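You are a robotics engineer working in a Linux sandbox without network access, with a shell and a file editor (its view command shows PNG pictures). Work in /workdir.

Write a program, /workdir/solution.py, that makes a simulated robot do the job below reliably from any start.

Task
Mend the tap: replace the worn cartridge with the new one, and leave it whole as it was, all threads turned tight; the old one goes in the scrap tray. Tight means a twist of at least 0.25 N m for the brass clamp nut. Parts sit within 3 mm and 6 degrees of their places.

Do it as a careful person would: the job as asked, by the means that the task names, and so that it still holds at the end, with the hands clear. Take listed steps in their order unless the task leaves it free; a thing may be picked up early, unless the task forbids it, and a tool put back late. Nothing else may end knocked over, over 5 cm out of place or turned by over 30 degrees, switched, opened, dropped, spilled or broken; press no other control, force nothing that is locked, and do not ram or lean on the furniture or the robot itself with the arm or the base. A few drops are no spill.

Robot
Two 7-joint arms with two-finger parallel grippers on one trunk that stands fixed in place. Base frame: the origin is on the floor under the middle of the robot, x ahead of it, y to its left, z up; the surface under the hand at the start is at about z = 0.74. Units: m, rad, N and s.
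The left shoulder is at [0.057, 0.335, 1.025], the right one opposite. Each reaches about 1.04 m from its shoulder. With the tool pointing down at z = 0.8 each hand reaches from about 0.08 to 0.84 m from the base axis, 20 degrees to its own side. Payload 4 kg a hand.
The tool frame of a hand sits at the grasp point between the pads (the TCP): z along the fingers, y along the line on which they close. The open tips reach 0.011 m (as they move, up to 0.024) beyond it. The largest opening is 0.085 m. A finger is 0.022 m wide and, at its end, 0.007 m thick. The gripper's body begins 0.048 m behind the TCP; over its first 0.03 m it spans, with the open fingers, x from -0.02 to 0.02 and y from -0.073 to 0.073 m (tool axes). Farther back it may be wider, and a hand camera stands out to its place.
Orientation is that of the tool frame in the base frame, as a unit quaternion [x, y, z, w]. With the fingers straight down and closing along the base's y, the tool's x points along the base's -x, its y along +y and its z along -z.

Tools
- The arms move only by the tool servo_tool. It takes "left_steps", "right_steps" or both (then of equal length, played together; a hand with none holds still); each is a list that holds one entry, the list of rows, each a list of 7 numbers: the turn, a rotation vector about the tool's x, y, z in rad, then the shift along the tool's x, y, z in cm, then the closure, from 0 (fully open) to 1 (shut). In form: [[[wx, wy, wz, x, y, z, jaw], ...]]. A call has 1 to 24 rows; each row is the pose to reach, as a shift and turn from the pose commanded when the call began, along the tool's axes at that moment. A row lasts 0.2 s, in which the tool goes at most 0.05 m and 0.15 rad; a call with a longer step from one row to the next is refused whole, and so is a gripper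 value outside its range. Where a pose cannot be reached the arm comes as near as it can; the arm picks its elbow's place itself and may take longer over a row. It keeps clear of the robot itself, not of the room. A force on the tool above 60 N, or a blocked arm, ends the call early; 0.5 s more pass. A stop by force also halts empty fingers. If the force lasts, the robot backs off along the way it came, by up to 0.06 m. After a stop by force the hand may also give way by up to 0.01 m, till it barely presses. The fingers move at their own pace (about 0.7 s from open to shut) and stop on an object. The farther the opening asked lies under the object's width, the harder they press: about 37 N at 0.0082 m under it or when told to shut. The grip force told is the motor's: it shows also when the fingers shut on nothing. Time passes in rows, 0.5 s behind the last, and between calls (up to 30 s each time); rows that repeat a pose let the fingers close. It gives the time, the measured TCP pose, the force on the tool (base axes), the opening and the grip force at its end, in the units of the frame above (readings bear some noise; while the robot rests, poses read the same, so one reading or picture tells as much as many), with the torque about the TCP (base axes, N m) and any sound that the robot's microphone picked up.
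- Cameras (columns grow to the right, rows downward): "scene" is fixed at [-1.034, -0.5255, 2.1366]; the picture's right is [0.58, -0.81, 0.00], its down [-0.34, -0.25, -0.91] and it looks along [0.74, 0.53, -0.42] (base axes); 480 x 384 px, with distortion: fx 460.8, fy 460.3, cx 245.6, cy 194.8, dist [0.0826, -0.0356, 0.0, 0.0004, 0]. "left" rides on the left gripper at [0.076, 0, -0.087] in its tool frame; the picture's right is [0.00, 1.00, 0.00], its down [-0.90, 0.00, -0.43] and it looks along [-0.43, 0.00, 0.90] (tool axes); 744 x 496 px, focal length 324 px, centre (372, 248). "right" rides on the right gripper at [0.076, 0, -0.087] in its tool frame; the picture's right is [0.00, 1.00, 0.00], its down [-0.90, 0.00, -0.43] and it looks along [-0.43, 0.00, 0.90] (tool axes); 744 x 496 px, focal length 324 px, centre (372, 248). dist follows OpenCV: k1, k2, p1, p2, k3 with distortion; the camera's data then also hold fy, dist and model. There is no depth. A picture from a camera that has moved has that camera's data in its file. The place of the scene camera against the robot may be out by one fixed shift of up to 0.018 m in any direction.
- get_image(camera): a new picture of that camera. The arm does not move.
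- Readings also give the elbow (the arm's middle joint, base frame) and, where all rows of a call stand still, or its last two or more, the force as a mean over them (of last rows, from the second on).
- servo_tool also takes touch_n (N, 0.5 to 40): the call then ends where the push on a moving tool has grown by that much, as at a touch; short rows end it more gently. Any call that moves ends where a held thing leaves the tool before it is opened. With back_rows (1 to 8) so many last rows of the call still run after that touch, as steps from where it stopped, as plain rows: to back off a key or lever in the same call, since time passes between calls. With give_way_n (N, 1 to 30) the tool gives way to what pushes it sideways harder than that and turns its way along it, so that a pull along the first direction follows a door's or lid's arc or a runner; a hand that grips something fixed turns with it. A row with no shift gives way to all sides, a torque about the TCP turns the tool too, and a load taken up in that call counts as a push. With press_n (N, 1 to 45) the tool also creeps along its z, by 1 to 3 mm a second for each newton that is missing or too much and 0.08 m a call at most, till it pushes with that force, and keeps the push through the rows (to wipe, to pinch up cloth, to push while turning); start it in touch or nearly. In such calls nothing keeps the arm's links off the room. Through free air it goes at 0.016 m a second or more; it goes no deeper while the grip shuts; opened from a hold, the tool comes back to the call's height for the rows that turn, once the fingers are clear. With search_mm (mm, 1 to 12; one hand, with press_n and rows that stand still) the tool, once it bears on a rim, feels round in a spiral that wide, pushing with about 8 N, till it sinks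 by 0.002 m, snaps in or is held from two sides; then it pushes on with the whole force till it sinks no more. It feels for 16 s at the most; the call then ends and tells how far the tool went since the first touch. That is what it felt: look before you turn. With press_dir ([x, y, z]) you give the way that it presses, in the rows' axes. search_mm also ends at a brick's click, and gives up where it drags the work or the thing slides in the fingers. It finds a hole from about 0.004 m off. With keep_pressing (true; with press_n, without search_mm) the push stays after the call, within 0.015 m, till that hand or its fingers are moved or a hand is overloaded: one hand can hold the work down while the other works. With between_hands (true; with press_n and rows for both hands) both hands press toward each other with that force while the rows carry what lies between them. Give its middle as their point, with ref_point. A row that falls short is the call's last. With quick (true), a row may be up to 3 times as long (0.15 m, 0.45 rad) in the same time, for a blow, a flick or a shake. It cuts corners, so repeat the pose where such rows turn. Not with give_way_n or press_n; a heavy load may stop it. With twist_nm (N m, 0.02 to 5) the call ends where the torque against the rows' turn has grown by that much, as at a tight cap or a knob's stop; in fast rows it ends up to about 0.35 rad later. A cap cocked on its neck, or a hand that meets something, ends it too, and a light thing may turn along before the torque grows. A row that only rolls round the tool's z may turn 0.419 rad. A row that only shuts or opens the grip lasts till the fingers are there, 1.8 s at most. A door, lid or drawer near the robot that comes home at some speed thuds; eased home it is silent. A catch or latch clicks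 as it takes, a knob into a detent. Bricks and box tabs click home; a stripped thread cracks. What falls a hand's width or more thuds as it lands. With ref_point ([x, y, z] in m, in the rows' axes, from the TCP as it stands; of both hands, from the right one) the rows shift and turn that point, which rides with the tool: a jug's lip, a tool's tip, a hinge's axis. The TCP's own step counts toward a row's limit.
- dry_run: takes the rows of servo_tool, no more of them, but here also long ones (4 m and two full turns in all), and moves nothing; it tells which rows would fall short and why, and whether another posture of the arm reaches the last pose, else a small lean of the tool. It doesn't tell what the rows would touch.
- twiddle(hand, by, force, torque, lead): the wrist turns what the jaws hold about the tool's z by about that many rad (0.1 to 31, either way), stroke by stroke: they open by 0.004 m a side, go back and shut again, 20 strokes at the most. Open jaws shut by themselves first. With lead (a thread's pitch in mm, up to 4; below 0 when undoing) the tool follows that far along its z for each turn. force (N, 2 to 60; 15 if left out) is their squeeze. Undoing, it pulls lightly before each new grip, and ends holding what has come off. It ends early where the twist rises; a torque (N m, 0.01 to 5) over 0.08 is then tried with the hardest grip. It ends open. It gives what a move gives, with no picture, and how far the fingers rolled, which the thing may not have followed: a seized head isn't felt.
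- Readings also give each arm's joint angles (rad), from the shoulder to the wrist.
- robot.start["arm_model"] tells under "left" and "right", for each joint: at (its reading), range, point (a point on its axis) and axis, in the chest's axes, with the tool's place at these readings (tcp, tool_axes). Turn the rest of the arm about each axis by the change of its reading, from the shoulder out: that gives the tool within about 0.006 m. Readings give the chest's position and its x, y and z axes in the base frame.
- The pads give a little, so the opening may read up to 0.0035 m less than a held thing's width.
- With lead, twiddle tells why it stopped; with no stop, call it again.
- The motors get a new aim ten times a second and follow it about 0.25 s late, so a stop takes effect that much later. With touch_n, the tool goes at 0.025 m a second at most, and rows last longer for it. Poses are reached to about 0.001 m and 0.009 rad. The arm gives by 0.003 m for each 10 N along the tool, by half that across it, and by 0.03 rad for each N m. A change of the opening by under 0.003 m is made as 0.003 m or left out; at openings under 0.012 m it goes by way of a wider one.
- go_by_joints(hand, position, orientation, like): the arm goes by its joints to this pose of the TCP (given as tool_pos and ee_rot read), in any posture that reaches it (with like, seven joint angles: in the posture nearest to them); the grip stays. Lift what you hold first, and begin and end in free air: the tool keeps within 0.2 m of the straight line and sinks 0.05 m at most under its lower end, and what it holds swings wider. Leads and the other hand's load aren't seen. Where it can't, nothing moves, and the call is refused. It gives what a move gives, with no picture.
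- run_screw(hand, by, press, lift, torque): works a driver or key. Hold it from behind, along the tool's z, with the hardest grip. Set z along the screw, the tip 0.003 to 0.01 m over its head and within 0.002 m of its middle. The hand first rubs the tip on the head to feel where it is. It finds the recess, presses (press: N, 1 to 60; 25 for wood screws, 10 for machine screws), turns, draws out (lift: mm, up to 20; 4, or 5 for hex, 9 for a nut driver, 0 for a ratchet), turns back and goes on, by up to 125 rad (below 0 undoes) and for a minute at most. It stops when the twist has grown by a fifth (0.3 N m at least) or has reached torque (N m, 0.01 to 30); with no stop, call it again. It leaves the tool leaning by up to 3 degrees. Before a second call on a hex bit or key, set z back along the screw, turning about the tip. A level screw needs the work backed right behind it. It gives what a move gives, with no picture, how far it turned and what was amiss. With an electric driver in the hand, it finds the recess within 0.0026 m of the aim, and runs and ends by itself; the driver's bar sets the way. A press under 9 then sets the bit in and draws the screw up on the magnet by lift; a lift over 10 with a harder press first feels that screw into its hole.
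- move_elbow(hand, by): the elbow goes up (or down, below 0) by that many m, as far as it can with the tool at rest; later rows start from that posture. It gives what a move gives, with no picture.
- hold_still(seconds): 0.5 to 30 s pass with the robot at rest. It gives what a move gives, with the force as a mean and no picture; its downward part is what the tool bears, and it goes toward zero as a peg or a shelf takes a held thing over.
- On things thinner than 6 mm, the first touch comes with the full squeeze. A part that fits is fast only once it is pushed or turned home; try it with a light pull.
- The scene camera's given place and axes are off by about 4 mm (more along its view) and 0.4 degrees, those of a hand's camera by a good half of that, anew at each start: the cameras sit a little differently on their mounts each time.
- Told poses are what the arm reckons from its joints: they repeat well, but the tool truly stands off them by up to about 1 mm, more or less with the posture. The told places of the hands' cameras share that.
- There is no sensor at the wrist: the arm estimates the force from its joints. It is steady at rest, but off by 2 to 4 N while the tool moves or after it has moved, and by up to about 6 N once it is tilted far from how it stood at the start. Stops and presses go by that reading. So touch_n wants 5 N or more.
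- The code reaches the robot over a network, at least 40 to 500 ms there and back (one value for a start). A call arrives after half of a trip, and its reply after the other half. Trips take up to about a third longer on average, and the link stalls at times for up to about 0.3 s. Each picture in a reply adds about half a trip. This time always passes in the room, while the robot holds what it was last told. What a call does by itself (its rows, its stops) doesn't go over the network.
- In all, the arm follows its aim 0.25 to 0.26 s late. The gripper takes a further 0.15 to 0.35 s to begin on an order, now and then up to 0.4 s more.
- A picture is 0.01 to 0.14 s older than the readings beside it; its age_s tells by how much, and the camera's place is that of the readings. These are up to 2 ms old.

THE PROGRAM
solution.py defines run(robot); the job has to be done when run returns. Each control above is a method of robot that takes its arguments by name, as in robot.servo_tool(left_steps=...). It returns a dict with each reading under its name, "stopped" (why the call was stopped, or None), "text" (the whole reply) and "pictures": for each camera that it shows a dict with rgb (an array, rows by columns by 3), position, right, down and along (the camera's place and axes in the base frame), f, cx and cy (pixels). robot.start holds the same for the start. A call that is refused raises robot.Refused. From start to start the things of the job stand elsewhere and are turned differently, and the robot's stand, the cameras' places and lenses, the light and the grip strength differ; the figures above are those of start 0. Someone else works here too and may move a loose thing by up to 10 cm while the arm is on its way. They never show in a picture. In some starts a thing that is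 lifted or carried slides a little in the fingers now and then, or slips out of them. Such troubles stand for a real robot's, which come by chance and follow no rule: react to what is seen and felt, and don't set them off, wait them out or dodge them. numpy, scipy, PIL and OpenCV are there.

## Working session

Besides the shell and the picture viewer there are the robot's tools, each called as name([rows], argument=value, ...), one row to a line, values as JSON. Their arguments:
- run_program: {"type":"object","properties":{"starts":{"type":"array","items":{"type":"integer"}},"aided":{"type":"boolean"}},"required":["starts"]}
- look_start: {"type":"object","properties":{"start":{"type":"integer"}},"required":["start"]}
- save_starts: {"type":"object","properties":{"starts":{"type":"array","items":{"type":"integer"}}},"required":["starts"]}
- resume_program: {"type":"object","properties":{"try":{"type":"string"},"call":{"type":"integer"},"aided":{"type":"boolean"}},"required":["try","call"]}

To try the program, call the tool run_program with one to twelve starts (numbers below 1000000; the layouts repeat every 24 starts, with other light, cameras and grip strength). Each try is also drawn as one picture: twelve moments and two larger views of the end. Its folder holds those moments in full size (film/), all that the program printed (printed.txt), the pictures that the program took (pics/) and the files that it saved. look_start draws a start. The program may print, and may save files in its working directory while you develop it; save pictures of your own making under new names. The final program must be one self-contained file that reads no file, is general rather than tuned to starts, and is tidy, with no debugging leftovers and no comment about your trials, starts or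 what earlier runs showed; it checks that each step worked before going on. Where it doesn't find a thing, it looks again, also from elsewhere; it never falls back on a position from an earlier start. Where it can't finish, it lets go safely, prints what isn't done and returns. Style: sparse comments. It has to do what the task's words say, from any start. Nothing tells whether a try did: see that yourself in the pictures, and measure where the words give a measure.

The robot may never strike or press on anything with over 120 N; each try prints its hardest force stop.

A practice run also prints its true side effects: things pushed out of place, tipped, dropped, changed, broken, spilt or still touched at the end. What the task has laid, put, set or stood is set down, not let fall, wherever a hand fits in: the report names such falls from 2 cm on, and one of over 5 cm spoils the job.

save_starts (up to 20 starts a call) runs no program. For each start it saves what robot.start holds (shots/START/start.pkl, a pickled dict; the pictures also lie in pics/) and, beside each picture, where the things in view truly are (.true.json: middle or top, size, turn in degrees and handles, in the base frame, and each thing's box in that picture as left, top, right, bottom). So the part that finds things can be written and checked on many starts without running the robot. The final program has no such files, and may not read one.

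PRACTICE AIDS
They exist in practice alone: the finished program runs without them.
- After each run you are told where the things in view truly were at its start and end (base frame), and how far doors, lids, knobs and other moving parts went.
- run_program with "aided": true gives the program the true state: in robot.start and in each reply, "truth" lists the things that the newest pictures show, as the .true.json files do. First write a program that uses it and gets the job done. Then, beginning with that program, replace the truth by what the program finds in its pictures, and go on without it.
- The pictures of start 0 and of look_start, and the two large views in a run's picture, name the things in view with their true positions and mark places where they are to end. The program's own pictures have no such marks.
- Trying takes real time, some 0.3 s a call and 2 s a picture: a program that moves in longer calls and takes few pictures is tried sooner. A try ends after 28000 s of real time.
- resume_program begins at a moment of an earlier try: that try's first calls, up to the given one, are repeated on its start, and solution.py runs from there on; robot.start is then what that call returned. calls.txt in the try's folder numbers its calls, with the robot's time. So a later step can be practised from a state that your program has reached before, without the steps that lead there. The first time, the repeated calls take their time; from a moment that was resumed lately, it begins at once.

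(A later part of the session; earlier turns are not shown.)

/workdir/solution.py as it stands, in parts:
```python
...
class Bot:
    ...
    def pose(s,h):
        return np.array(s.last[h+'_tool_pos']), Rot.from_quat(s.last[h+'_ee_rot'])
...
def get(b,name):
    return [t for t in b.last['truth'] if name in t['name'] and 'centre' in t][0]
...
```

```bash
cd /workdir; cat > src/1_base.py <<'EOF'
"""Replaces the worn cartridge of a mixer tap, using the hand cameras and touch."""
from dataclasses import dataclass, field

import cv2
import numpy as np
from scipy.optimize import least_squares
from scipy.spatial.transform import Rotation

TABLE = 0.74
FULL_OPENING = 0.085
ARM_LENGTH = 0.735
WRIST_TO_TCP = 0.3095
UP = np.array([0.0, 0.0, 1.0])

# Heights above the table.
BODY_TOP = 0.124
STEM_TOP = 0.167
BUTTON_TOP = 0.185
TRAY_FLOOR = 0.004
TRAY_RIM = 0.028

THREAD_LEAD = 0.0015 / (2 * np.pi)
THREAD_ANGLE = 6 * np.pi


class Failure(Exception):
    """A step did not work."""


class Lost(Failure):
    """The part is not in the fingers."""


@dataclass(frozen=True)
class Grasp:
    rise: float     # TCP above the part's foot
    width: float
    opening: float


@dataclass
class Part:
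    name: str
    radius: float
    height: float
    seat: float     # its foot above the table when it is in the tap
    grasp: Grasp
    place: str = "tap"
    xy: np.ndarray = field(default_factory=lambda: np.zeros(2))
    yaw: float = 0.0
    facing: float = 0.0


NECK = Grasp(0.062, 0.023, 0.042)
BARREL = Grasp(0.038, 0.035, 0.056)
STEM = Grasp(0.0805, 0.009, 0.032)


def wrap(angle, period=2 * np.pi):
    return (angle + period / 2) % period - period / 2


def heading(angle):
    return np.array([np.cos(angle), np.sin(angle)])


def at(xy, height):
    return np.array([xy[0], xy[1], TABLE + height])


def frame(facing, lean=0.0):
    """Tool pointing down, its camera toward `facing`, its tips leaning that way by `lean`."""
    x = np.append(heading(facing) * np.cos(lean), np.sin(lean))
    z = np.append(heading(facing) * np.sin(lean), -np.cos(lean))
    return Rotation.from_matrix(np.column_stack([x, np.cross(z, x), z]))


def tip_length(opening):
    """How far the finger tips reach beyond the TCP."""
    return np.sqrt(0.0569 ** 2 - (opening / 2 - 0.0064) ** 2) - 0.0333


def hand_points(opening):
    """Points on the hand's outline, in the tool frame."""
    half, tip = opening / 2, tip_length(opening)
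    knuckle = 0.063 + 0.12 * opening
    slabs = [((-0.011, 0.011), (half, half + 0.007), (tip, tip - 0.015)),
             ((-0.013, 0.013), (half + 0.018,), (tip - 0.035,)),
             ((-0.02, 0.02), ((half + 0.018 + knuckle) / 2,), (-0.03,)),
             ((-0.02, 0.02), (0.03, knuckle), (-0.05, -0.08)),
             ((-0.057, 0.06, 0.08, 0.1), (0.0, 0.022), (-0.082, -0.12)),
             ((-0.045, 0.045, 0.085), (0.0, 0.045), (-0.15, -0.2))]
    return np.array([(x, side * y, z) for xs, ys, zs in slabs
                     for x in xs for y in ys for z in zs for side in (-1, 1)])


@dataclass
class Block:
    """An obstacle standing on the table: a rounded rectangle whose top may slope along its yaw."""
    xy: np.ndarray
    top: float
    radius: float = 0.0
    yaw: float = 0.0
    half: tuple = (0.0, 0.0)
    slope: float = 0.0

    def local(self, points):
        along = heading(self.yaw)
        offset = points[..., :2] - self.xy
        return offset @ along, offset @ np.array([-along[1], along[0]])

    def distance(self, points):
        u, v = self.local(points)
        return np.hypot(np.maximum(abs(u) - self.half[0], 0),
                        np.maximum(abs(v) - self.half[1], 0)) - self.radius

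    def height(self, points, margin=0.0):
        from_front = np.maximum(self.half[0] - self.local(points)[0] + margin, 0)
        return TABLE + (np.minimum(self.top, self.slope * from_front) if self.slope else self.top)

    def gap(self, points):
        above = (points[..., 2] - self.height(points)) / np.hypot(1, self.slope)
        return np.maximum(self.distance(points), above)


EOF
cat > src/2_arm.py <<'EOF'
class Link:
    """The robot together with its newest readings."""

    def __init__(self, robot):
        self.robot = robot
        self.reading = robot.start

    def call(self, tool, **arguments):
        self.reading = getattr(self.robot, tool)(**arguments)
        return self.reading


class Arm:
    """Moves one hand through poses (position, facing, lean) given in the base frame."""

    def __init__(self, link, side):
        self.link, self.side = link, side
        model = link.reading["arm_model"][side]
        self.shoulder = np.add(model["point"][1], link.reading["chest position"])
        self.command = (self.pos, self.rot)
        self.aim, self.lean = self.pos, 0.0
        self.opening = FULL_OPENING
        self.sounds = ""

        roll = self.read("joint angles")[6] * np.sign(np.dot(model["axis"][6], self.rot.apply(UP)))
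        x, y, _ = self.rot.apply([1, 0, 0])
        unwound = self.azimuth(self.pos) - roll
        self.facing = unwound + wrap(np.arctan2(y, x) - unwound)

    def read(self, name):
        return np.array(self.link.reading[f"{self.side}_{name}"])

    @property
    def pos(self):
        return self.read("tool_pos")

    @property
    def rot(self):
        return Rotation.from_quat(self.read("ee_rot"))

    @property
    def height(self):
        return self.pos[2] - TABLE

    @property
    def width(self):
        return float(self.read("width"))

    @property
    def push(self):
        return self.read("wrist_force")[2]

    def azimuth(self, point):
        return np.arctan2(point[1] - self.shoulder[1], point[0] - self.shoulder[0])

    def roll(self, point, facing):
        """How far the wrist is turned from the middle of its range."""
        return wrap(facing - self.azimuth(point))

    def spare_reach(self, point, facing=0.0, lean=0.0):
        wrist = point - WRIST_TO_TCP * frame(facing, lean).apply(UP)
        return ARM_LENGTH - np.linalg.norm(wrist - self.shoulder, axis=-1)

    def play(self, poses, **options):
        """Runs through the poses and returns why the hand stopped early, or None."""
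        self.sounds = ""
        for first in range(0, len(poses), 20):
            chunk = poses[first:first + 20]
            origin, inverse = self.command[0], self.command[1].inv()
            rows = [[*(inverse * frame(facing, lean)).as_rotvec(), *inverse.apply(pos - origin) * 100,
                     1 - self.opening / FULL_OPENING] for pos, facing, lean in chunk]
            reply = self.link.call("servo_tool", **{f"{self.side}_steps": [np.array(rows).tolist()]}, **options)
            self.sounds += " ".join(line for line in reply["text"].splitlines() if line.startswith("heard"))
            stop = reply["stopped"] or ("out of reach" if "out of reach" in reply["text"] else None)
            if stop:
                self.adopt_measured_pose(chunk)
                return stop
            self.aim, self.facing, self.lean = chunk[-1]
            self.command = (self.aim, frame(self.facing, self.lean))
        return None

    def adopt_measured_pose(self, poses):
        self.command = (self.pos, self.rot)
        _, facing, self.lean = min(poses, key=lambda pose: np.linalg.norm(pose[0] - self.pos)
                                   + 0.1 * (frame(*pose[1:]).inv() * self.rot).magnitude())
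        x, y, _ = self.rot.apply([1, 0, 0])
        self.aim, self.facing = self.pos, facing + wrap(np.arctan2(y, x) - facing)

    def path(self, pos=None, facing=None, lean=None, step=0.04, turn=0.13):
        pos = self.aim if pos is None else pos
        facing = self.facing if facing is None else facing
        lean = self.lean if lean is None else lean
        count = max(np.linalg.norm(pos - self.aim) / step,
                    np.hypot(facing - self.facing, lean - self.lean) / turn, 1)
        return [(self.aim + share * (pos - self.aim), self.facing + share * (facing - self.facing),
                 self.lean + share * (lean - self.lean))
                for share in np.linspace(0, 1, int(np.ceil(count)) + 1)[1:]]

    def move(self, pos=None, facing=None, lean=None, step=0.04, turn=0.13, rest=0, **options):
        poses = self.path(pos, facing, lean, step, turn)
        return self.play(poses + poses[-1:] * rest, **options)

    def trust_measurement(self, share):
        """In free air the measured pose tells what the arm is really being told."""
        pos, rot = self.command
        self.command = (pos + share * (self.pos - pos),
                        rot * Rotation.from_rotvec(share * (rot.inv() * self.rot).as_rotvec()))

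    def settle(self, tolerance=0.0004):
        for _ in range(2):
            tilt = (self.rot.inv() * frame(self.facing, self.lean)).magnitude()
            if np.abs(self.pos - self.aim)[:2].max() < tolerance and tilt < 0.007:
                break
            self.trust_measurement(0.8)
            self.move()

    def set_opening(self, opening):
        if opening != self.opening:
            self.opening = opening
            self.move()

    def raise_elbow(self):
        self.link.call("move_elbow", hand=self.side, by=0.3)
        self.command = (self.pos, self.rot)

    def elbow_lean(self):
        """Sine of the angle by which the elbow has swung out of the upright plane."""
        wrist = self.pos - WRIST_TO_TCP * self.rot.apply(UP) - self.shoulder
        normal = np.cross(wrist, self.read("elbow") - self.shoulder)
        return abs(normal[2]) / np.linalg.norm(normal)

    def picture(self):
        return self.link.robot.get_image(camera=self.side)["pictures"][self.side]


EOF
cat > src/4_job.py <<'EOF'
class Job:
    def __init__(self, robot):
        self.link = Link(robot)
        self.arms = [Arm(self.link, side) for side in ("left", "right")]
        self.arm = self.worker = self.arms[0]
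        self.eyes = Eyes(robot.start)
        self.lever = Part("lever", 0.022, 0.035, 0.150, Grasp(0.026, 0.044, 0.064))
        self.shroud = Part("shroud", 0.027, 0.040, 0.110, Grasp(0.032, 0.054, 0.076))
        self.nut = Part("nut", 0.024, 0.029, 0.1205, Grasp(0.025, 0.048, 0.068))
        self.ring = Part("ring", 0.0176, 0.005, 0.130, Grasp(0.0215, 0.035, 0.045))
        self.worn = Part("worn cartridge", 0.0175, 0.073, 0.094, NECK)
        self.new = Part("new cartridge", 0.0175, 0.073, 0.094, STEM, place="table")
        self.parts = [self.lever, self.shroud, self.nut, self.ring, self.worn, self.new]
        self.tap_xy = self.tap_yaw = self.tray = self.leaflet = None
        self.tap_rise = 0.0
        self.held = self.grasp = None

    # Obstacles and paths

    def blocks(self, ignore=()):
        blocks = [block for block in (self.tray, self.leaflet) if block is not None]
        if self.tap_xy is not None and "tap" not in ignore:
            top = max([BODY_TOP] + [p.seat + p.height for p in self.parts if p.place == "tap"])
            spout = self.tap_xy + 0.045 * heading(self.tap_yaw)
            blocks += [Block(self.tap_xy, top, 0.027),
                       Block(self.tap_xy, 0.014, 0.0, self.tap_yaw, (0.045, 0.06)),
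                       Block(spout, 0.09, 0.016, self.tap_yaw, (0.045, 0.0))]
            if self.lever.place == "tap":
                blocks.append(Block(spout, BUTTON_TOP, 0.01, self.tap_yaw, (0.05, 0.0)))
        for part in self.parts:
            if part.place in ("table", "tray") and part.name not in ignore:
                blocks.append(Block(part.xy, part.height + TRAY_FLOOR, part.radius))
                if part is self.lever:
                    blocks.append(Block(part.xy + 0.05 * heading(part.yaw), 0.037, 0.01, part.yaw, (0.045, 0.0)))
        return blocks

    def outline(self, facing, lean):
        """The hand and what it holds, as offsets from the TCP."""
        points = frame(facing, lean).apply(hand_points(self.arm.opening))
        if self.held:
            rim = [np.append(self.held.radius * heading(a), -self.grasp.rise) for a in np.arange(8) * np.pi / 4]
            if self.held is self.lever:
                along = heading(facing + self.lever.yaw - self.lever.facing)
                rim += [np.append(r * along, 0.01 - self.grasp.rise) for r in (0.04, 0.06, 0.08, 0.1)]
            points = np.vstack([points, rim])
        return points

    def clear_height(self, pos, facing, lean):
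        """The lowest TCP height at which the hand passes over everything at this place."""
        offsets = self.outline(facing, lean)
        points = pos + offsets
        floor = np.full(len(points), TABLE + 0.015)
        for block in self.blocks():
            near = block.distance(points) < 0.025
            floor[near] = np.maximum(floor, block.height(points, 0.02) + 0.008)[near]
        return (floor - offsets[:, 2]).max()

    def travel(self, pos, facing, lean=0.0):
        """Goes up, over whatever is in the way and down to the pose."""
        arm = self.arm
        facing = arm.azimuth(pos) + arm.roll(pos, facing)
        across = [(arm.aim, arm.facing, arm.lean)] + arm.path(pos, facing, lean, step=0.03, turn=0.12)
        heights = np.array([max(pose[0][2], self.clear_height(*pose)) for pose in across])
        heights = np.minimum(np.maximum.accumulate(heights), np.maximum.accumulate(heights[::-1])[::-1])
        for k in range(1, len(heights)):
            heights[k] = max(heights[k], heights[k - 1] - 0.03)
            heights[-k - 1] = max(heights[-k - 1], heights[-k] - 0.03)
        across = [(np.append(p[:2], z), f, l) for (p, f, l), z in zip(across, heights)]
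        rise = [(p, *across[0][1:]) for p in steps_between(arm.aim, across[0][0])]
        sink = [(p, facing, lean) for p in steps_between(across[-1][0], pos)]
        self.expect_no_stop(arm.play(rise + across[1:] + sink))
        arm.trust_measurement(0.5)
        if arm.elbow_lean() > 0.35:
            arm.raise_elbow()

    def expect_no_stop(self, stop):
        if self.held and not self.holding():
            raise Lost(f"the {self.held.name} left the fingers")
        if stop and "held thing" not in stop:
            raise Failure(stop)

    def holding(self):
        return abs(self.arm.width - self.grasp.width) < 0.0035 and self.arm.read("grasp_force") > 8

    def use(self, arm):
        if arm is not self.arm:
            self.withdraw()
            self.arm = arm

    def withdraw(self):
        arm = self.arm
        self.travel(at([0.38, np.copysign(0.42, arm.shoulder[1])], 0.42), 0.0)

    def clearance(self, pos, facing, lean, opening, ignore):
        points = pos + frame(facing, lean).apply(hand_points(opening))
        points = np.vstack([points, points + 0.02 * UP, points + 0.04 * UP])
        return min(block.gap(points).min() for block in self.blocks(ignore))

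    def free_spot(self, arms, facing=0.0, tail=None, near=None):
        """A bare place on the table that the arms reach well, with room for the fingers."""
        spots = self.eyes.bare_spots()
        blocks = self.blocks()
        room = np.min([block.distance(spots) for block in blocks], axis=0)
        if tail is not None:
            for length in (0.05, 0.1):
                ends = spots + length * heading(tail)
                room = np.minimum(room, np.min([block.distance(ends) for block in blocks], axis=0) + 0.02)
        points = np.column_stack([spots, np.full(len(spots), TABLE + 0.12)])
        spare = np.min([arm.spare_reach(points) for arm in arms], axis=0)
        near = self.tap_xy if near is None else near
        score = (5 * np.minimum(room, 0.085) + 2 * np.minimum(spare, 0.11) - np.linalg.norm(spots - near, axis=1))
        score[(room < 0.055) | (spare < 0.02) | (spare > 0.36)] = -np.inf
        if not np.isfinite(score.max()):
            raise Failure("no free place on the table")
        return spots[score.argmax()]

    # Picking up and setting down

    def grasp_pos(self, xy, foot, grasp, facing, lean):
        return at(xy - 0.01 * np.sin(lean) * heading(facing), foot + grasp.rise + 0.011 * np.sin(lean))

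    def hover_rise(self, part, grasp):
        return max(part.height + 0.035 - grasp.rise, 0.03)

    def plan_grasp(self, arm, part, grasp, facings, leans=(0.0,)):
        """The best of these facings and leans for taking a part off the table, or None."""
        options = []
        for lean in leans:
            for rank, facing in enumerate(facings):
                pos = self.grasp_pos(part.xy, 0.0, grasp, facing, lean)
                if (abs(arm.roll(pos, facing)) < 2.4
                        and arm.spare_reach(pos + self.hover_rise(part, grasp) * UP, facing, lean) > 0.012):
                    room = self.clearance(pos, facing, lean, grasp.opening, (part.name,))
                    if room > 0.004:
                        options.append((min(room, 0.015) - 0.0001 * rank - 0.02 * lean, facing, lean))
        return max(options)[1:] if options else None

    def close_on(self, part, grasp):
        arm = self.arm
        if part is self.ring:
            arm.set_opening(0.037)
        arm.set_opening(max(grasp.width - (0.009 if part is self.ring else 0.014), 0.0))
        self.grasp = grasp
        if not self.holding():
            arm.move(rest=3)
        if not self.holding():
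            width = arm.width
            arm.set_opening(grasp.opening)
            raise Failure(f"the fingers closed to {width * 1000:.0f} mm, not on the {part.name}")
        self.held = part
        part.facing = arm.facing

    def lower_to(self, pos, touch=6):
        """Goes straight down and tells whether something was touched on the way."""
        stop = self.arm.move(pos, step=0.02, touch_n=touch)
        if stop and "force on the tool changed" in stop:
            self.arm.aim = np.append(pos[:2], self.arm.pos[2])
            self.arm.command = (self.arm.aim, frame(self.arm.facing, self.arm.lean))
            return True
        self.expect_no_stop(stop)
        return False

    def lift(self, distance, step=0.02):
        self.expect_no_stop(self.arm.move(self.arm.aim + distance * UP, step=step))

    def round_facings(self, arm, part):
        return [part.facing] + [arm.azimuth(part.xy) + turn for turn in np.array([0, 1, -1, 2, -2, 3, -3, 4, -4, 5, -5]) * 0.4]

    def facings_for(self, arm, part, grasp):
        if part is self.lever:
            return [part.yaw + self.lever_turn]
        if grasp is STEM:
            return sorted([part.yaw, part.yaw + np.pi], key=lambda facing: abs(arm.roll(part.xy, facing)))
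        return self.round_facings(arm, part)

    def pick(self, part, grasp, facing, lean):
        arm = self.arm
        arm.opening = grasp.opening
        pos = self.grasp_pos(part.xy, 0.0, grasp, facing, lean)
        self.travel(pos + self.hover_rise(part, grasp) * UP, facing, lean)
        before = part.xy
        self.eyes.refine(arm, part)
        if np.linalg.norm(part.xy - before) > 0.015:
            raise Failure(f"the {part.name} has been moved")
        if part is self.lever or grasp is STEM:
            facing = arm.facing + wrap(part.yaw - arm.facing, np.pi)
        pos = self.grasp_pos(part.xy, 0.0, grasp, arm.facing, lean)
        arm.move(np.append(pos[:2], arm.aim[2]), arm.facing + wrap(facing - arm.facing))
        arm.settle()
        if part is self.ring:
            self.lower_to(pos - 0.006 * UP)
        elif self.lower_to(pos, touch=8):
            self.lift(0.04)
            raise Failure(f"the fingers came down on something beside the {part.name}")
        self.close_on(part, grasp)
        part.place = "hand"
        self.lift(0.025)

    def set_down(self, xy, facing, lean=0.0, floor=0.0):
        arm, part, grasp = self.arm, self.held, self.grasp
        pos = self.grasp_pos(xy, floor, grasp, facing, lean)
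        self.travel(pos + 0.018 * UP, facing, lean)
        self.lower_to(pos - 0.012 * UP)
        self.held = None
        arm.set_opening(grasp.opening)
        part.xy, part.place = xy, "table"
        part.yaw += arm.facing - part.facing
        part.facing = arm.facing
        self.lift(self.hover_rise(part, grasp))

    def park(self):
        part = self.held
        tail = part.yaw if part is self.lever else None
        self.set_down(self.free_spot([self.arm], tail=tail), self.tap_facing)

    def shift(self, part, receiver):
        """Moves a part that `receiver` can't take as it stands to a place where it can."""
        grasp = BARREL if part in (self.new, self.worn) else part.grasp
        for arm in sorted(self.arms, key=lambda arm: arm is not receiver):
            facings = [part.yaw, part.yaw + np.pi] if part is self.lever else self.round_facings(arm, part)
            plan = self.plan_grasp(arm, part, grasp, facings, (0.0,) if part is self.ring else (0.0, 0.15, 0.3, 0.42))
            if plan:
                break
        else:
            raise Failure(f"the {part.name} is out of reach")
        self.use(arm)
        self.pick(part, grasp, *plan)
        spot = self.free_spot([arm, receiver], near=part.xy)
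        self.set_down(spot, arm.azimuth(spot), plan[1])

    def fetch(self, part):
        """Takes a part off the table with the working hand, ready for the tap."""
        for _ in range(3):
            plan = self.plan_grasp(self.worker, part, part.grasp, self.facings_for(self.worker, part, part.grasp))
            if plan:
                self.use(self.worker)
                return self.pick(part, part.grasp, *plan)
            self.shift(part, self.worker)
        raise Failure(f"the {part.name} can't be gripped")

    # Work at the tap

    def on_tap(self, height):
        return at(self.tap_xy, height + self.tap_rise)

    def over_tap(self, facing=None):
        top = max([BODY_TOP] + [p.seat + p.height for p in self.parts if p.place == "tap"])
        below = self.grasp.rise if self.held else tip_length(self.arm.opening)
        self.travel(self.on_tap(top + below + 0.009), self.tap_facing if facing is None else facing)
        self.arm.settle()

    def grip_on_tap(self, part, seat=None, facing=None):
        self.arm.opening = part.grasp.opening
        self.over_tap(facing)
        if self.lower_to(self.on_tap((seat or part.seat) + part.grasp.rise), touch=8):
            self.lift(0.02)
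            raise Failure(f"the fingers came down on the {part.name}")
        self.close_on(part, part.grasp)

    def draw_out(self, part):
        top = BODY_TOP if part is self.worn else STEM_TOP
        self.expect_no_stop(self.arm.move(self.on_tap(top + part.grasp.rise + 0.009), step=0.008))
        if self.arm.push < -8:
            raise Failure(f"the {part.name} did not come off")
        part.place = "hand"

    def take_off(self, part):
        self.grip_on_tap(part)
        self.draw_out(part)
        self.park()

    def touch_top(self, height, opening):
        """Rests the finger tips on a part of the tap and returns how much higher it is than expected."""
        self.arm.opening = opening
        self.over_tap()
        level = self.on_tap(height + tip_length(opening))
        if not self.lower_to(level - 0.006 * UP):
            raise Failure("the finger tips found nothing to rest on")
        return self.arm.pos[2] - level[2]

    def take_off_shroud(self):
        self.tap_rise += self.touch_top(self.shroud.seat + self.shroud.height, 0.030)
        self.lift(0.01)
        self.take_off(self.shroud)

    def turn_nut(self, angle, bias, **options):
        """Turns the gripped nut (counter-clockwise above 0), pulling or pushing by `bias`."""
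        arm = self.arm
        start, facing = arm.aim, arm.facing
        turns = np.linspace(0, angle, int(np.ceil(abs(angle) / 0.14)) + 1)[1:]
        stop = arm.play([(start + (bias + THREAD_LEAD * t) * UP, facing + t, 0.0) for t in turns], **options)
        return arm.facing - facing, stop

    def regrip_nut(self, facing, height):
        arm = self.arm
        arm.move(np.append(self.tap_xy, arm.pos[2]))
        self.held = None
        arm.set_opening(0.06)
        arm.move(self.on_tap(height + self.nut.grasp.rise))
        arm.move(facing=facing, turn=0.3)
        self.close_on(self.nut, self.nut.grasp)

    def take_off_nut(self):
        arm, stroke = self.arm, 2.75
        start = arm.azimuth(self.tap_xy) - stroke / 2
        tight = self.nut.seat - THREAD_LEAD * THREAD_ANGLE
        self.grip_on_tap(self.nut, tight, start)
        for count in range(1, 14):
            low = arm.pos[2]
            self.expect_no_stop(self.turn_nut(stroke, 0.003)[1])
            if arm.pos[2] - low > THREAD_LEAD * stroke + 0.0013:
                self.lift(0.004, step=0.004)
                if arm.pos[2] - low > 0.005:
                    break
            self.regrip_nut(start, min(tight + THREAD_LEAD * stroke * count, self.nut.seat))
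        else:
            raise Failure("the nut did not come loose")
        self.draw_out(self.nut)
        self.park()

    def scrap_worn(self):
        self.grip_on_tap(self.worn)
        self.draw_out(self.worn)
        goal = at(self.tray.xy, 0.12)
        if self.arm.spare_reach(goal) > 0.012:
            self.set_down(self.tray.xy, self.arm.azimuth(goal), floor=TRAY_FLOOR)
        else:
            arm = max(self.arms, key=lambda arm: arm.spare_reach(goal))
            self.set_down(self.free_spot([self.arm, arm], near=self.tray.xy), self.tap_facing)
            self.use(arm)
            lean = next(lean for lean in (0.0, 0.15, 0.3, 0.42) if arm.spare_reach(goal, arm.azimuth(goal), lean) > 0.012)
            self.pick(self.worn, BARREL, *self.plan_grasp(arm, self.worn, BARREL, self.round_facings(arm, self.worn), (lean,)))
            self.set_down(self.tray.xy, arm.azimuth(goal), lean, TRAY_FLOOR)
        self.worn.place = "tray"

    def slide_on(self, part, free_to, facing=None):
        """Lowers the held part into the tap; it has to get within `free_to` of its seat untouched."""
        self.over_tap(facing)
        seated = self.on_tap(part.seat + self.grasp.rise)
        self.lower_to(seated - 0.004 * UP, touch=7)
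        short = self.arm.pos[2] - seated[2]
        if short > free_to:
            raise Failure(f"the {part.name} stopped {short * 1000:.0f} mm short of its seat")
        return seated

    def release_on_tap(self, part):
        self.arm.move(np.append(self.tap_xy, self.arm.pos[2]))
        self.held, part.place = None, "tap"
        self.arm.set_opening(part.grasp.opening)

    def press(self, limit):
        """Pushes down step by step until a snap is heard or the force reaches the limit."""
        arm = self.arm
        for _ in range(int(limit / 4)):
            arm.move(arm.aim - 0.004 * UP, step=0.002, rest=2)
            if "snap" in arm.sounds:
                return True
            if arm.push > limit:
                break
        return False

    def fit_cartridge(self):
        self.fetch(self.new)
        seated = self.slide_on(self.new, 0.026)
        self.press(24)
        if self.arm.pos[2] - seated[2] > 0.002:
            raise Failure("the cartridge did not go home")
        self.release_on_tap(self.new)

    def fit_ring(self):
        self.fetch(self.ring)
        self.slide_on(self.ring, 0.004)
        self.release_on_tap(self.ring)

    def fit_nut(self):
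        self.fetch(self.nut)
        arm, stroke = self.arm, 2.75
        start = arm.azimuth(self.tap_xy) + stroke / 2
        self.slide_on(self.nut, 0.003, start)
        self.nut.place = "tap"
        total = 0.0
        for count in range(10):
            turned, stop = self.turn_nut(-stroke, -0.002 if count == 0 else -0.0005, twist_nm=0.3)
            total -= turned
            if stop and total > THREAD_ANGLE - 1:
                break
            self.regrip_nut(start, self.nut.seat - THREAD_LEAD * min(total, THREAD_ANGLE))
        else:
            raise Failure("the nut did not get tight")
        for k in range(4):
            arm.move(facing=arm.facing - 0.05, rest=2)
        self.release_on_tap(self.nut)

    def fit_snap(self, part, top, opening):
        self.fetch(part)
        self.slide_on(part, 0.004)
        self.release_on_tap(part)
        self.touch_top(part.seat + top, opening)
        snapped = self.press(48)
        self.arm.move(self.on_tap(part.seat + top + 0.035), step=0.01)
        if not snapped:
            raise Failure(f"the {part.name} did not snap home")

    def look_around(self):
        pictures = []
        for self.arm in self.arms:
            pos = at([0.55, np.copysign(0.2, self.arm.shoulder[1])], 0.46)
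            self.travel(pos, 0.0, 0.44)
            pictures.append(self.arm.picture())
        self.eyes.survey(self, pictures)
        self.worker = max(self.arms, key=lambda arm: arm.spare_reach(self.on_tap(0.2)))
        self.arm = self.arms[self.worker is self.arms[0]]
        self.use(self.worker)
        azimuth = self.arm.azimuth(self.tap_xy)
        self.tap_facing = azimuth + wrap(self.tap_yaw - azimuth, np.pi)
        pictures = []
        for turn in (-1.5, 1.5, 0.0):
            self.travel(self.on_tap(0.215), self.tap_facing + turn)
            pictures.append((self.arm.picture(), self.arm.pos, self.arm.rot))
        self.eyes.calibrate(self, pictures)
        self.tap_facing = azimuth + wrap(self.tap_yaw - azimuth, np.pi)
        self.lever.yaw = self.tap_yaw
        self.lever_turn = self.tap_facing - self.tap_yaw

    def steps(self):
        return [("find the tap", self.look_around),
                ("take off the lever", lambda: self.take_off(self.lever)),
                ("take off the shroud", self.take_off_shroud),
                ("take off the nut", self.take_off_nut),
                ("take off the ring", lambda: self.take_off(self.ring)),
                ("scrap the worn cartridge", self.scrap_worn),
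                ("fit the new cartridge", self.fit_cartridge),
                ("fit the ring", self.fit_ring),
                ("fit the nut", self.fit_nut),
                ("fit the shroud", lambda: self.fit_snap(self.shroud, 0.040, 0.030)),
                ("fit the lever", lambda: self.fit_snap(self.lever, 0.024, 0.023)),
                ("withdraw", self.withdraw)]


def steps_between(start, end, step=0.03):
    count = int(np.ceil(np.linalg.norm(end - start) / step - 0.01))
    return [start + (end - start) * (k + 1) / count for k in range(count)]


def run(robot):
    job = Job(robot)
    for name, step in job.steps():
        try:
            step()
        except (Failure, robot.Refused) as trouble:
            print(f"Could not {name}: {trouble}")
            return
EOF
cat > src/aid.py <<'EOF'


# ---------------------------------------------------------------- dev only
import pickle
LOG = open('log.txt', 'w', buffering=1)
TRUTH = {}
NAMES = {'lever': 'tap lever', 'shroud': 'chrome shroud', 'nut': 'brass clamp nut', 'ring': 'ring', 'worn cartridge': 'worn cartridge', 'new cartridge': 'new cartridge'}
STATE = dict(n=0, job=None, step='')
def take(reply):
    seen = {}
    for t in reply.get('truth') or []:
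        if 'centre' in t:
            TRUTH[t['name']] = seen[t['name']] = t
    return seen
def tget(name):
    return next((t for k, t in TRUTH.items() if name in k), None)
def tline(t):
    return t and f"{t['name'][-9:]} {t['centre']} z{t['foot_top_z'][0]} y{t['yaw']:.0f} t{t['tilt']}"
_call = Link.call
def call(self, tool, **a):
    r = _call(self, tool, **a)
    seen = take(r)
    job = STATE['job']
    import traceback
    who = '/'.join(f.name for f in traceback.extract_stack()[-6:-1] if f.name not in ('play', 'move', '<lambda>', 'run', '_run'))
    h = job.arm.side
    ex = [l for l in r['text'].split('\n') if not l.startswith(('left_', 'right_', 'clock', 'chest', 'left joints', 'right joints', 'stopped in'))]
    held = job.held and next((t for k, t in seen.items() if NAMES[job.held.name] in k), None)
    R = Rotation.from_quat(r[h + '_ee_rot']).apply([1, 0, 0])
    print(f"{r['clock']:6.1f} {who[-44:]:44s} {h[0]} {r[h+'_tool_pos']} f{np.arctan2(R[1],R[0]):.3f} F{r[h+'_wrist_force']} Tz{r[h+'_ft_torque'][2]} w{r[h+'_width']} g{r[h+'_grasp_force']} j7 {r[h+'_joint angles'][6]:.1f} el{job.arm.elbow_lean():.2f}", (r['stopped'] or '')[:75], ex or '', tline(held) or '', file=LOG)
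    return r
Link.call = call
def picture(self):
    r = self.link.robot.get_image(camera=self.side)
    seen = take(r)
    p = r['pictures'][self.side]
    job = STATE['job']
    import traceback
    who = traceback.extract_stack()[-2].name
    name = f"p{STATE['n']:02d}"; STATE['n'] += 1
    meta = dict(pic={k: v for k, v in p.items() if k != 'rgb'}, truth=seen, pos=self.pos, quat=self.rot.as_quat(), side=self.side, step=STATE['step'], who=who, held=job.held and job.held.name, opening=self.opening, width=self.width, note=STATE.pop('note', None))
    pickle.dump(meta, open(name + '.pkl', 'wb')); cv2.imwrite(name + '.png', p['rgb'][..., ::-1])
    print('   pic', name, who, meta['note'], file=LOG)
    return p
Arm.picture = picture

class Eyes:
    def __init__(self, start): take(start)
    def bare_spots(self):
        return np.array([(x, y) for x in np.arange(0.3, 0.85, 0.01) for y in np.arange(-0.5, 0.5, 0.01)])
    def survey(self, job, pictures):
        for t in TRUTH.values(): print(tline(t), file=LOG)
        t = tget('shroud'); job.tap_xy = np.array(t['centre'][:2]); job.tap_yaw = np.radians(t['yaw'] - 90)
        t = tget('tray'); job.tray = Block(np.array(t['centre'][:2]), TRAY_RIM, 0, np.radians(t['yaw']), (0.065, 0.05))
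        t = tget('leaflet')
        if t: job.leaflet = Block(np.array(t['centre'][:2]), 0.265, 0, np.radians(t['yaw'] - 90), (0.097, 0.21), 1.5)
        t = tget('new cart'); job.new.xy = np.array(t['centre'][:2]); job.new.yaw = np.radians(t['yaw'] - 90)
    def calibrate(self, job, pictures): pass
    def refine(self, arm, part):
        STATE['note'] = part.name
        arm.picture()
        t = tget(NAMES[part.name])
        print('   refine', part.xy, tline(t), file=LOG)
        part.xy = np.array(t['centre'][:2]); part.yaw = np.radians(t['yaw'] - 90)
        if part.name == 'lever': part.xy = np.array(tget('button')['centre'][:2])

_over = Job.over_tap
def over(self, facing=None):
    _over(self, facing)
    STATE['note'] = 'over'; self.arm.picture()
Job.over_tap = over
_close = Job.close_on
def close(self, part, grasp):
    _close(self, part, grasp)
    if part.name != 'nut' or part.place == 'table':
        STATE['note'] = 'gripped'; self.arm.picture()
Job.close_on = close

def run(robot):
    job = STATE['job'] = Job(robot)
    for name, step in job.steps():
        STATE['step'] = name
        print('==', name, file=LOG)
        for k in range(2):
            try:
                step(); break
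            except (Failure, robot.Refused) as trouble:
                print(f"Could not {name}: {trouble}"); print(f"!! Could not {name}: {trouble}", file=LOG)
                if 'moved' in str(trouble) and k == 0: continue
                job.link.call('hold_still', seconds=2); job.arm.picture()
                for t in TRUTH.values(): print(tline(t), file=LOG)
                return
    print('done')
EOF
cat > build.sh <<'EOF'
#!/bin/bash
cd /workdir
case $1 in
 aid) cat src/1_base.py src/2_arm.py src/4_job.py src/aid.py > solution.py;;
esac
python -c "import ast;ast.parse(open('solution.py').read())"
EOF
chmod +x build.sh; ./build.sh aid
```

```text
(no output)
```

run_program(starts=[1], aided=true)

```text
start 1: the program ran to its end; ended at 228 s after 137 calls; force stops 0; side effects: tp cartridge is still touched; picture: runs/027_start1/film.png
truly, at the start (base frame, m): new cartridge middle [0.434, 0.189, 0.777], turned 77.0 degrees; chrome shroud middle [0.645, 0.2, 0.87], turned -90.0 degrees; tap lever middle [0.606, 0.2, 0.908], turned -90.0 degrees; hot and cold button middle [0.645, 0.2, 0.92], turned -90.0 degrees; scrap tray top [0.518, -0.04, 0.744], turned -171.0 degrees; scrap tray middle [0.518, -0.04, 0.754], turned -171.0 degrees
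truly, at the end (base frame, m): new cartridge middle [0.646, 0.199, 0.879], turned 90.0 degrees; red thrust ring middle [0.62, 0.07, 0.742], turned -90.0 degrees; brass clamp nut middle [0.482, 0.28, 0.754], turned -132.0 degrees; chrome shroud middle [0.521, 0.099, 0.76], turned -90.0 degrees; tap lever middle [0.602, 0.35, 0.758], turned -90.0 degrees; hot and cold button middle [0.641, 0.35, 0.77], turned -90.0 degrees; worn cartridge middle [0.519, -0.04, 0.781], turned -129.0 degrees; scrap tray top [0.518, -0.04, 0.744], turned -171.0 degrees; tap leaflet middle [0.834, 0.407, 0.873], turned -78.0 degrees; scrap tray middle [0.518, -0.04, 0.754], turned -171.0 degrees
Could not fit the new cartridge: the cartridge did not go home
```

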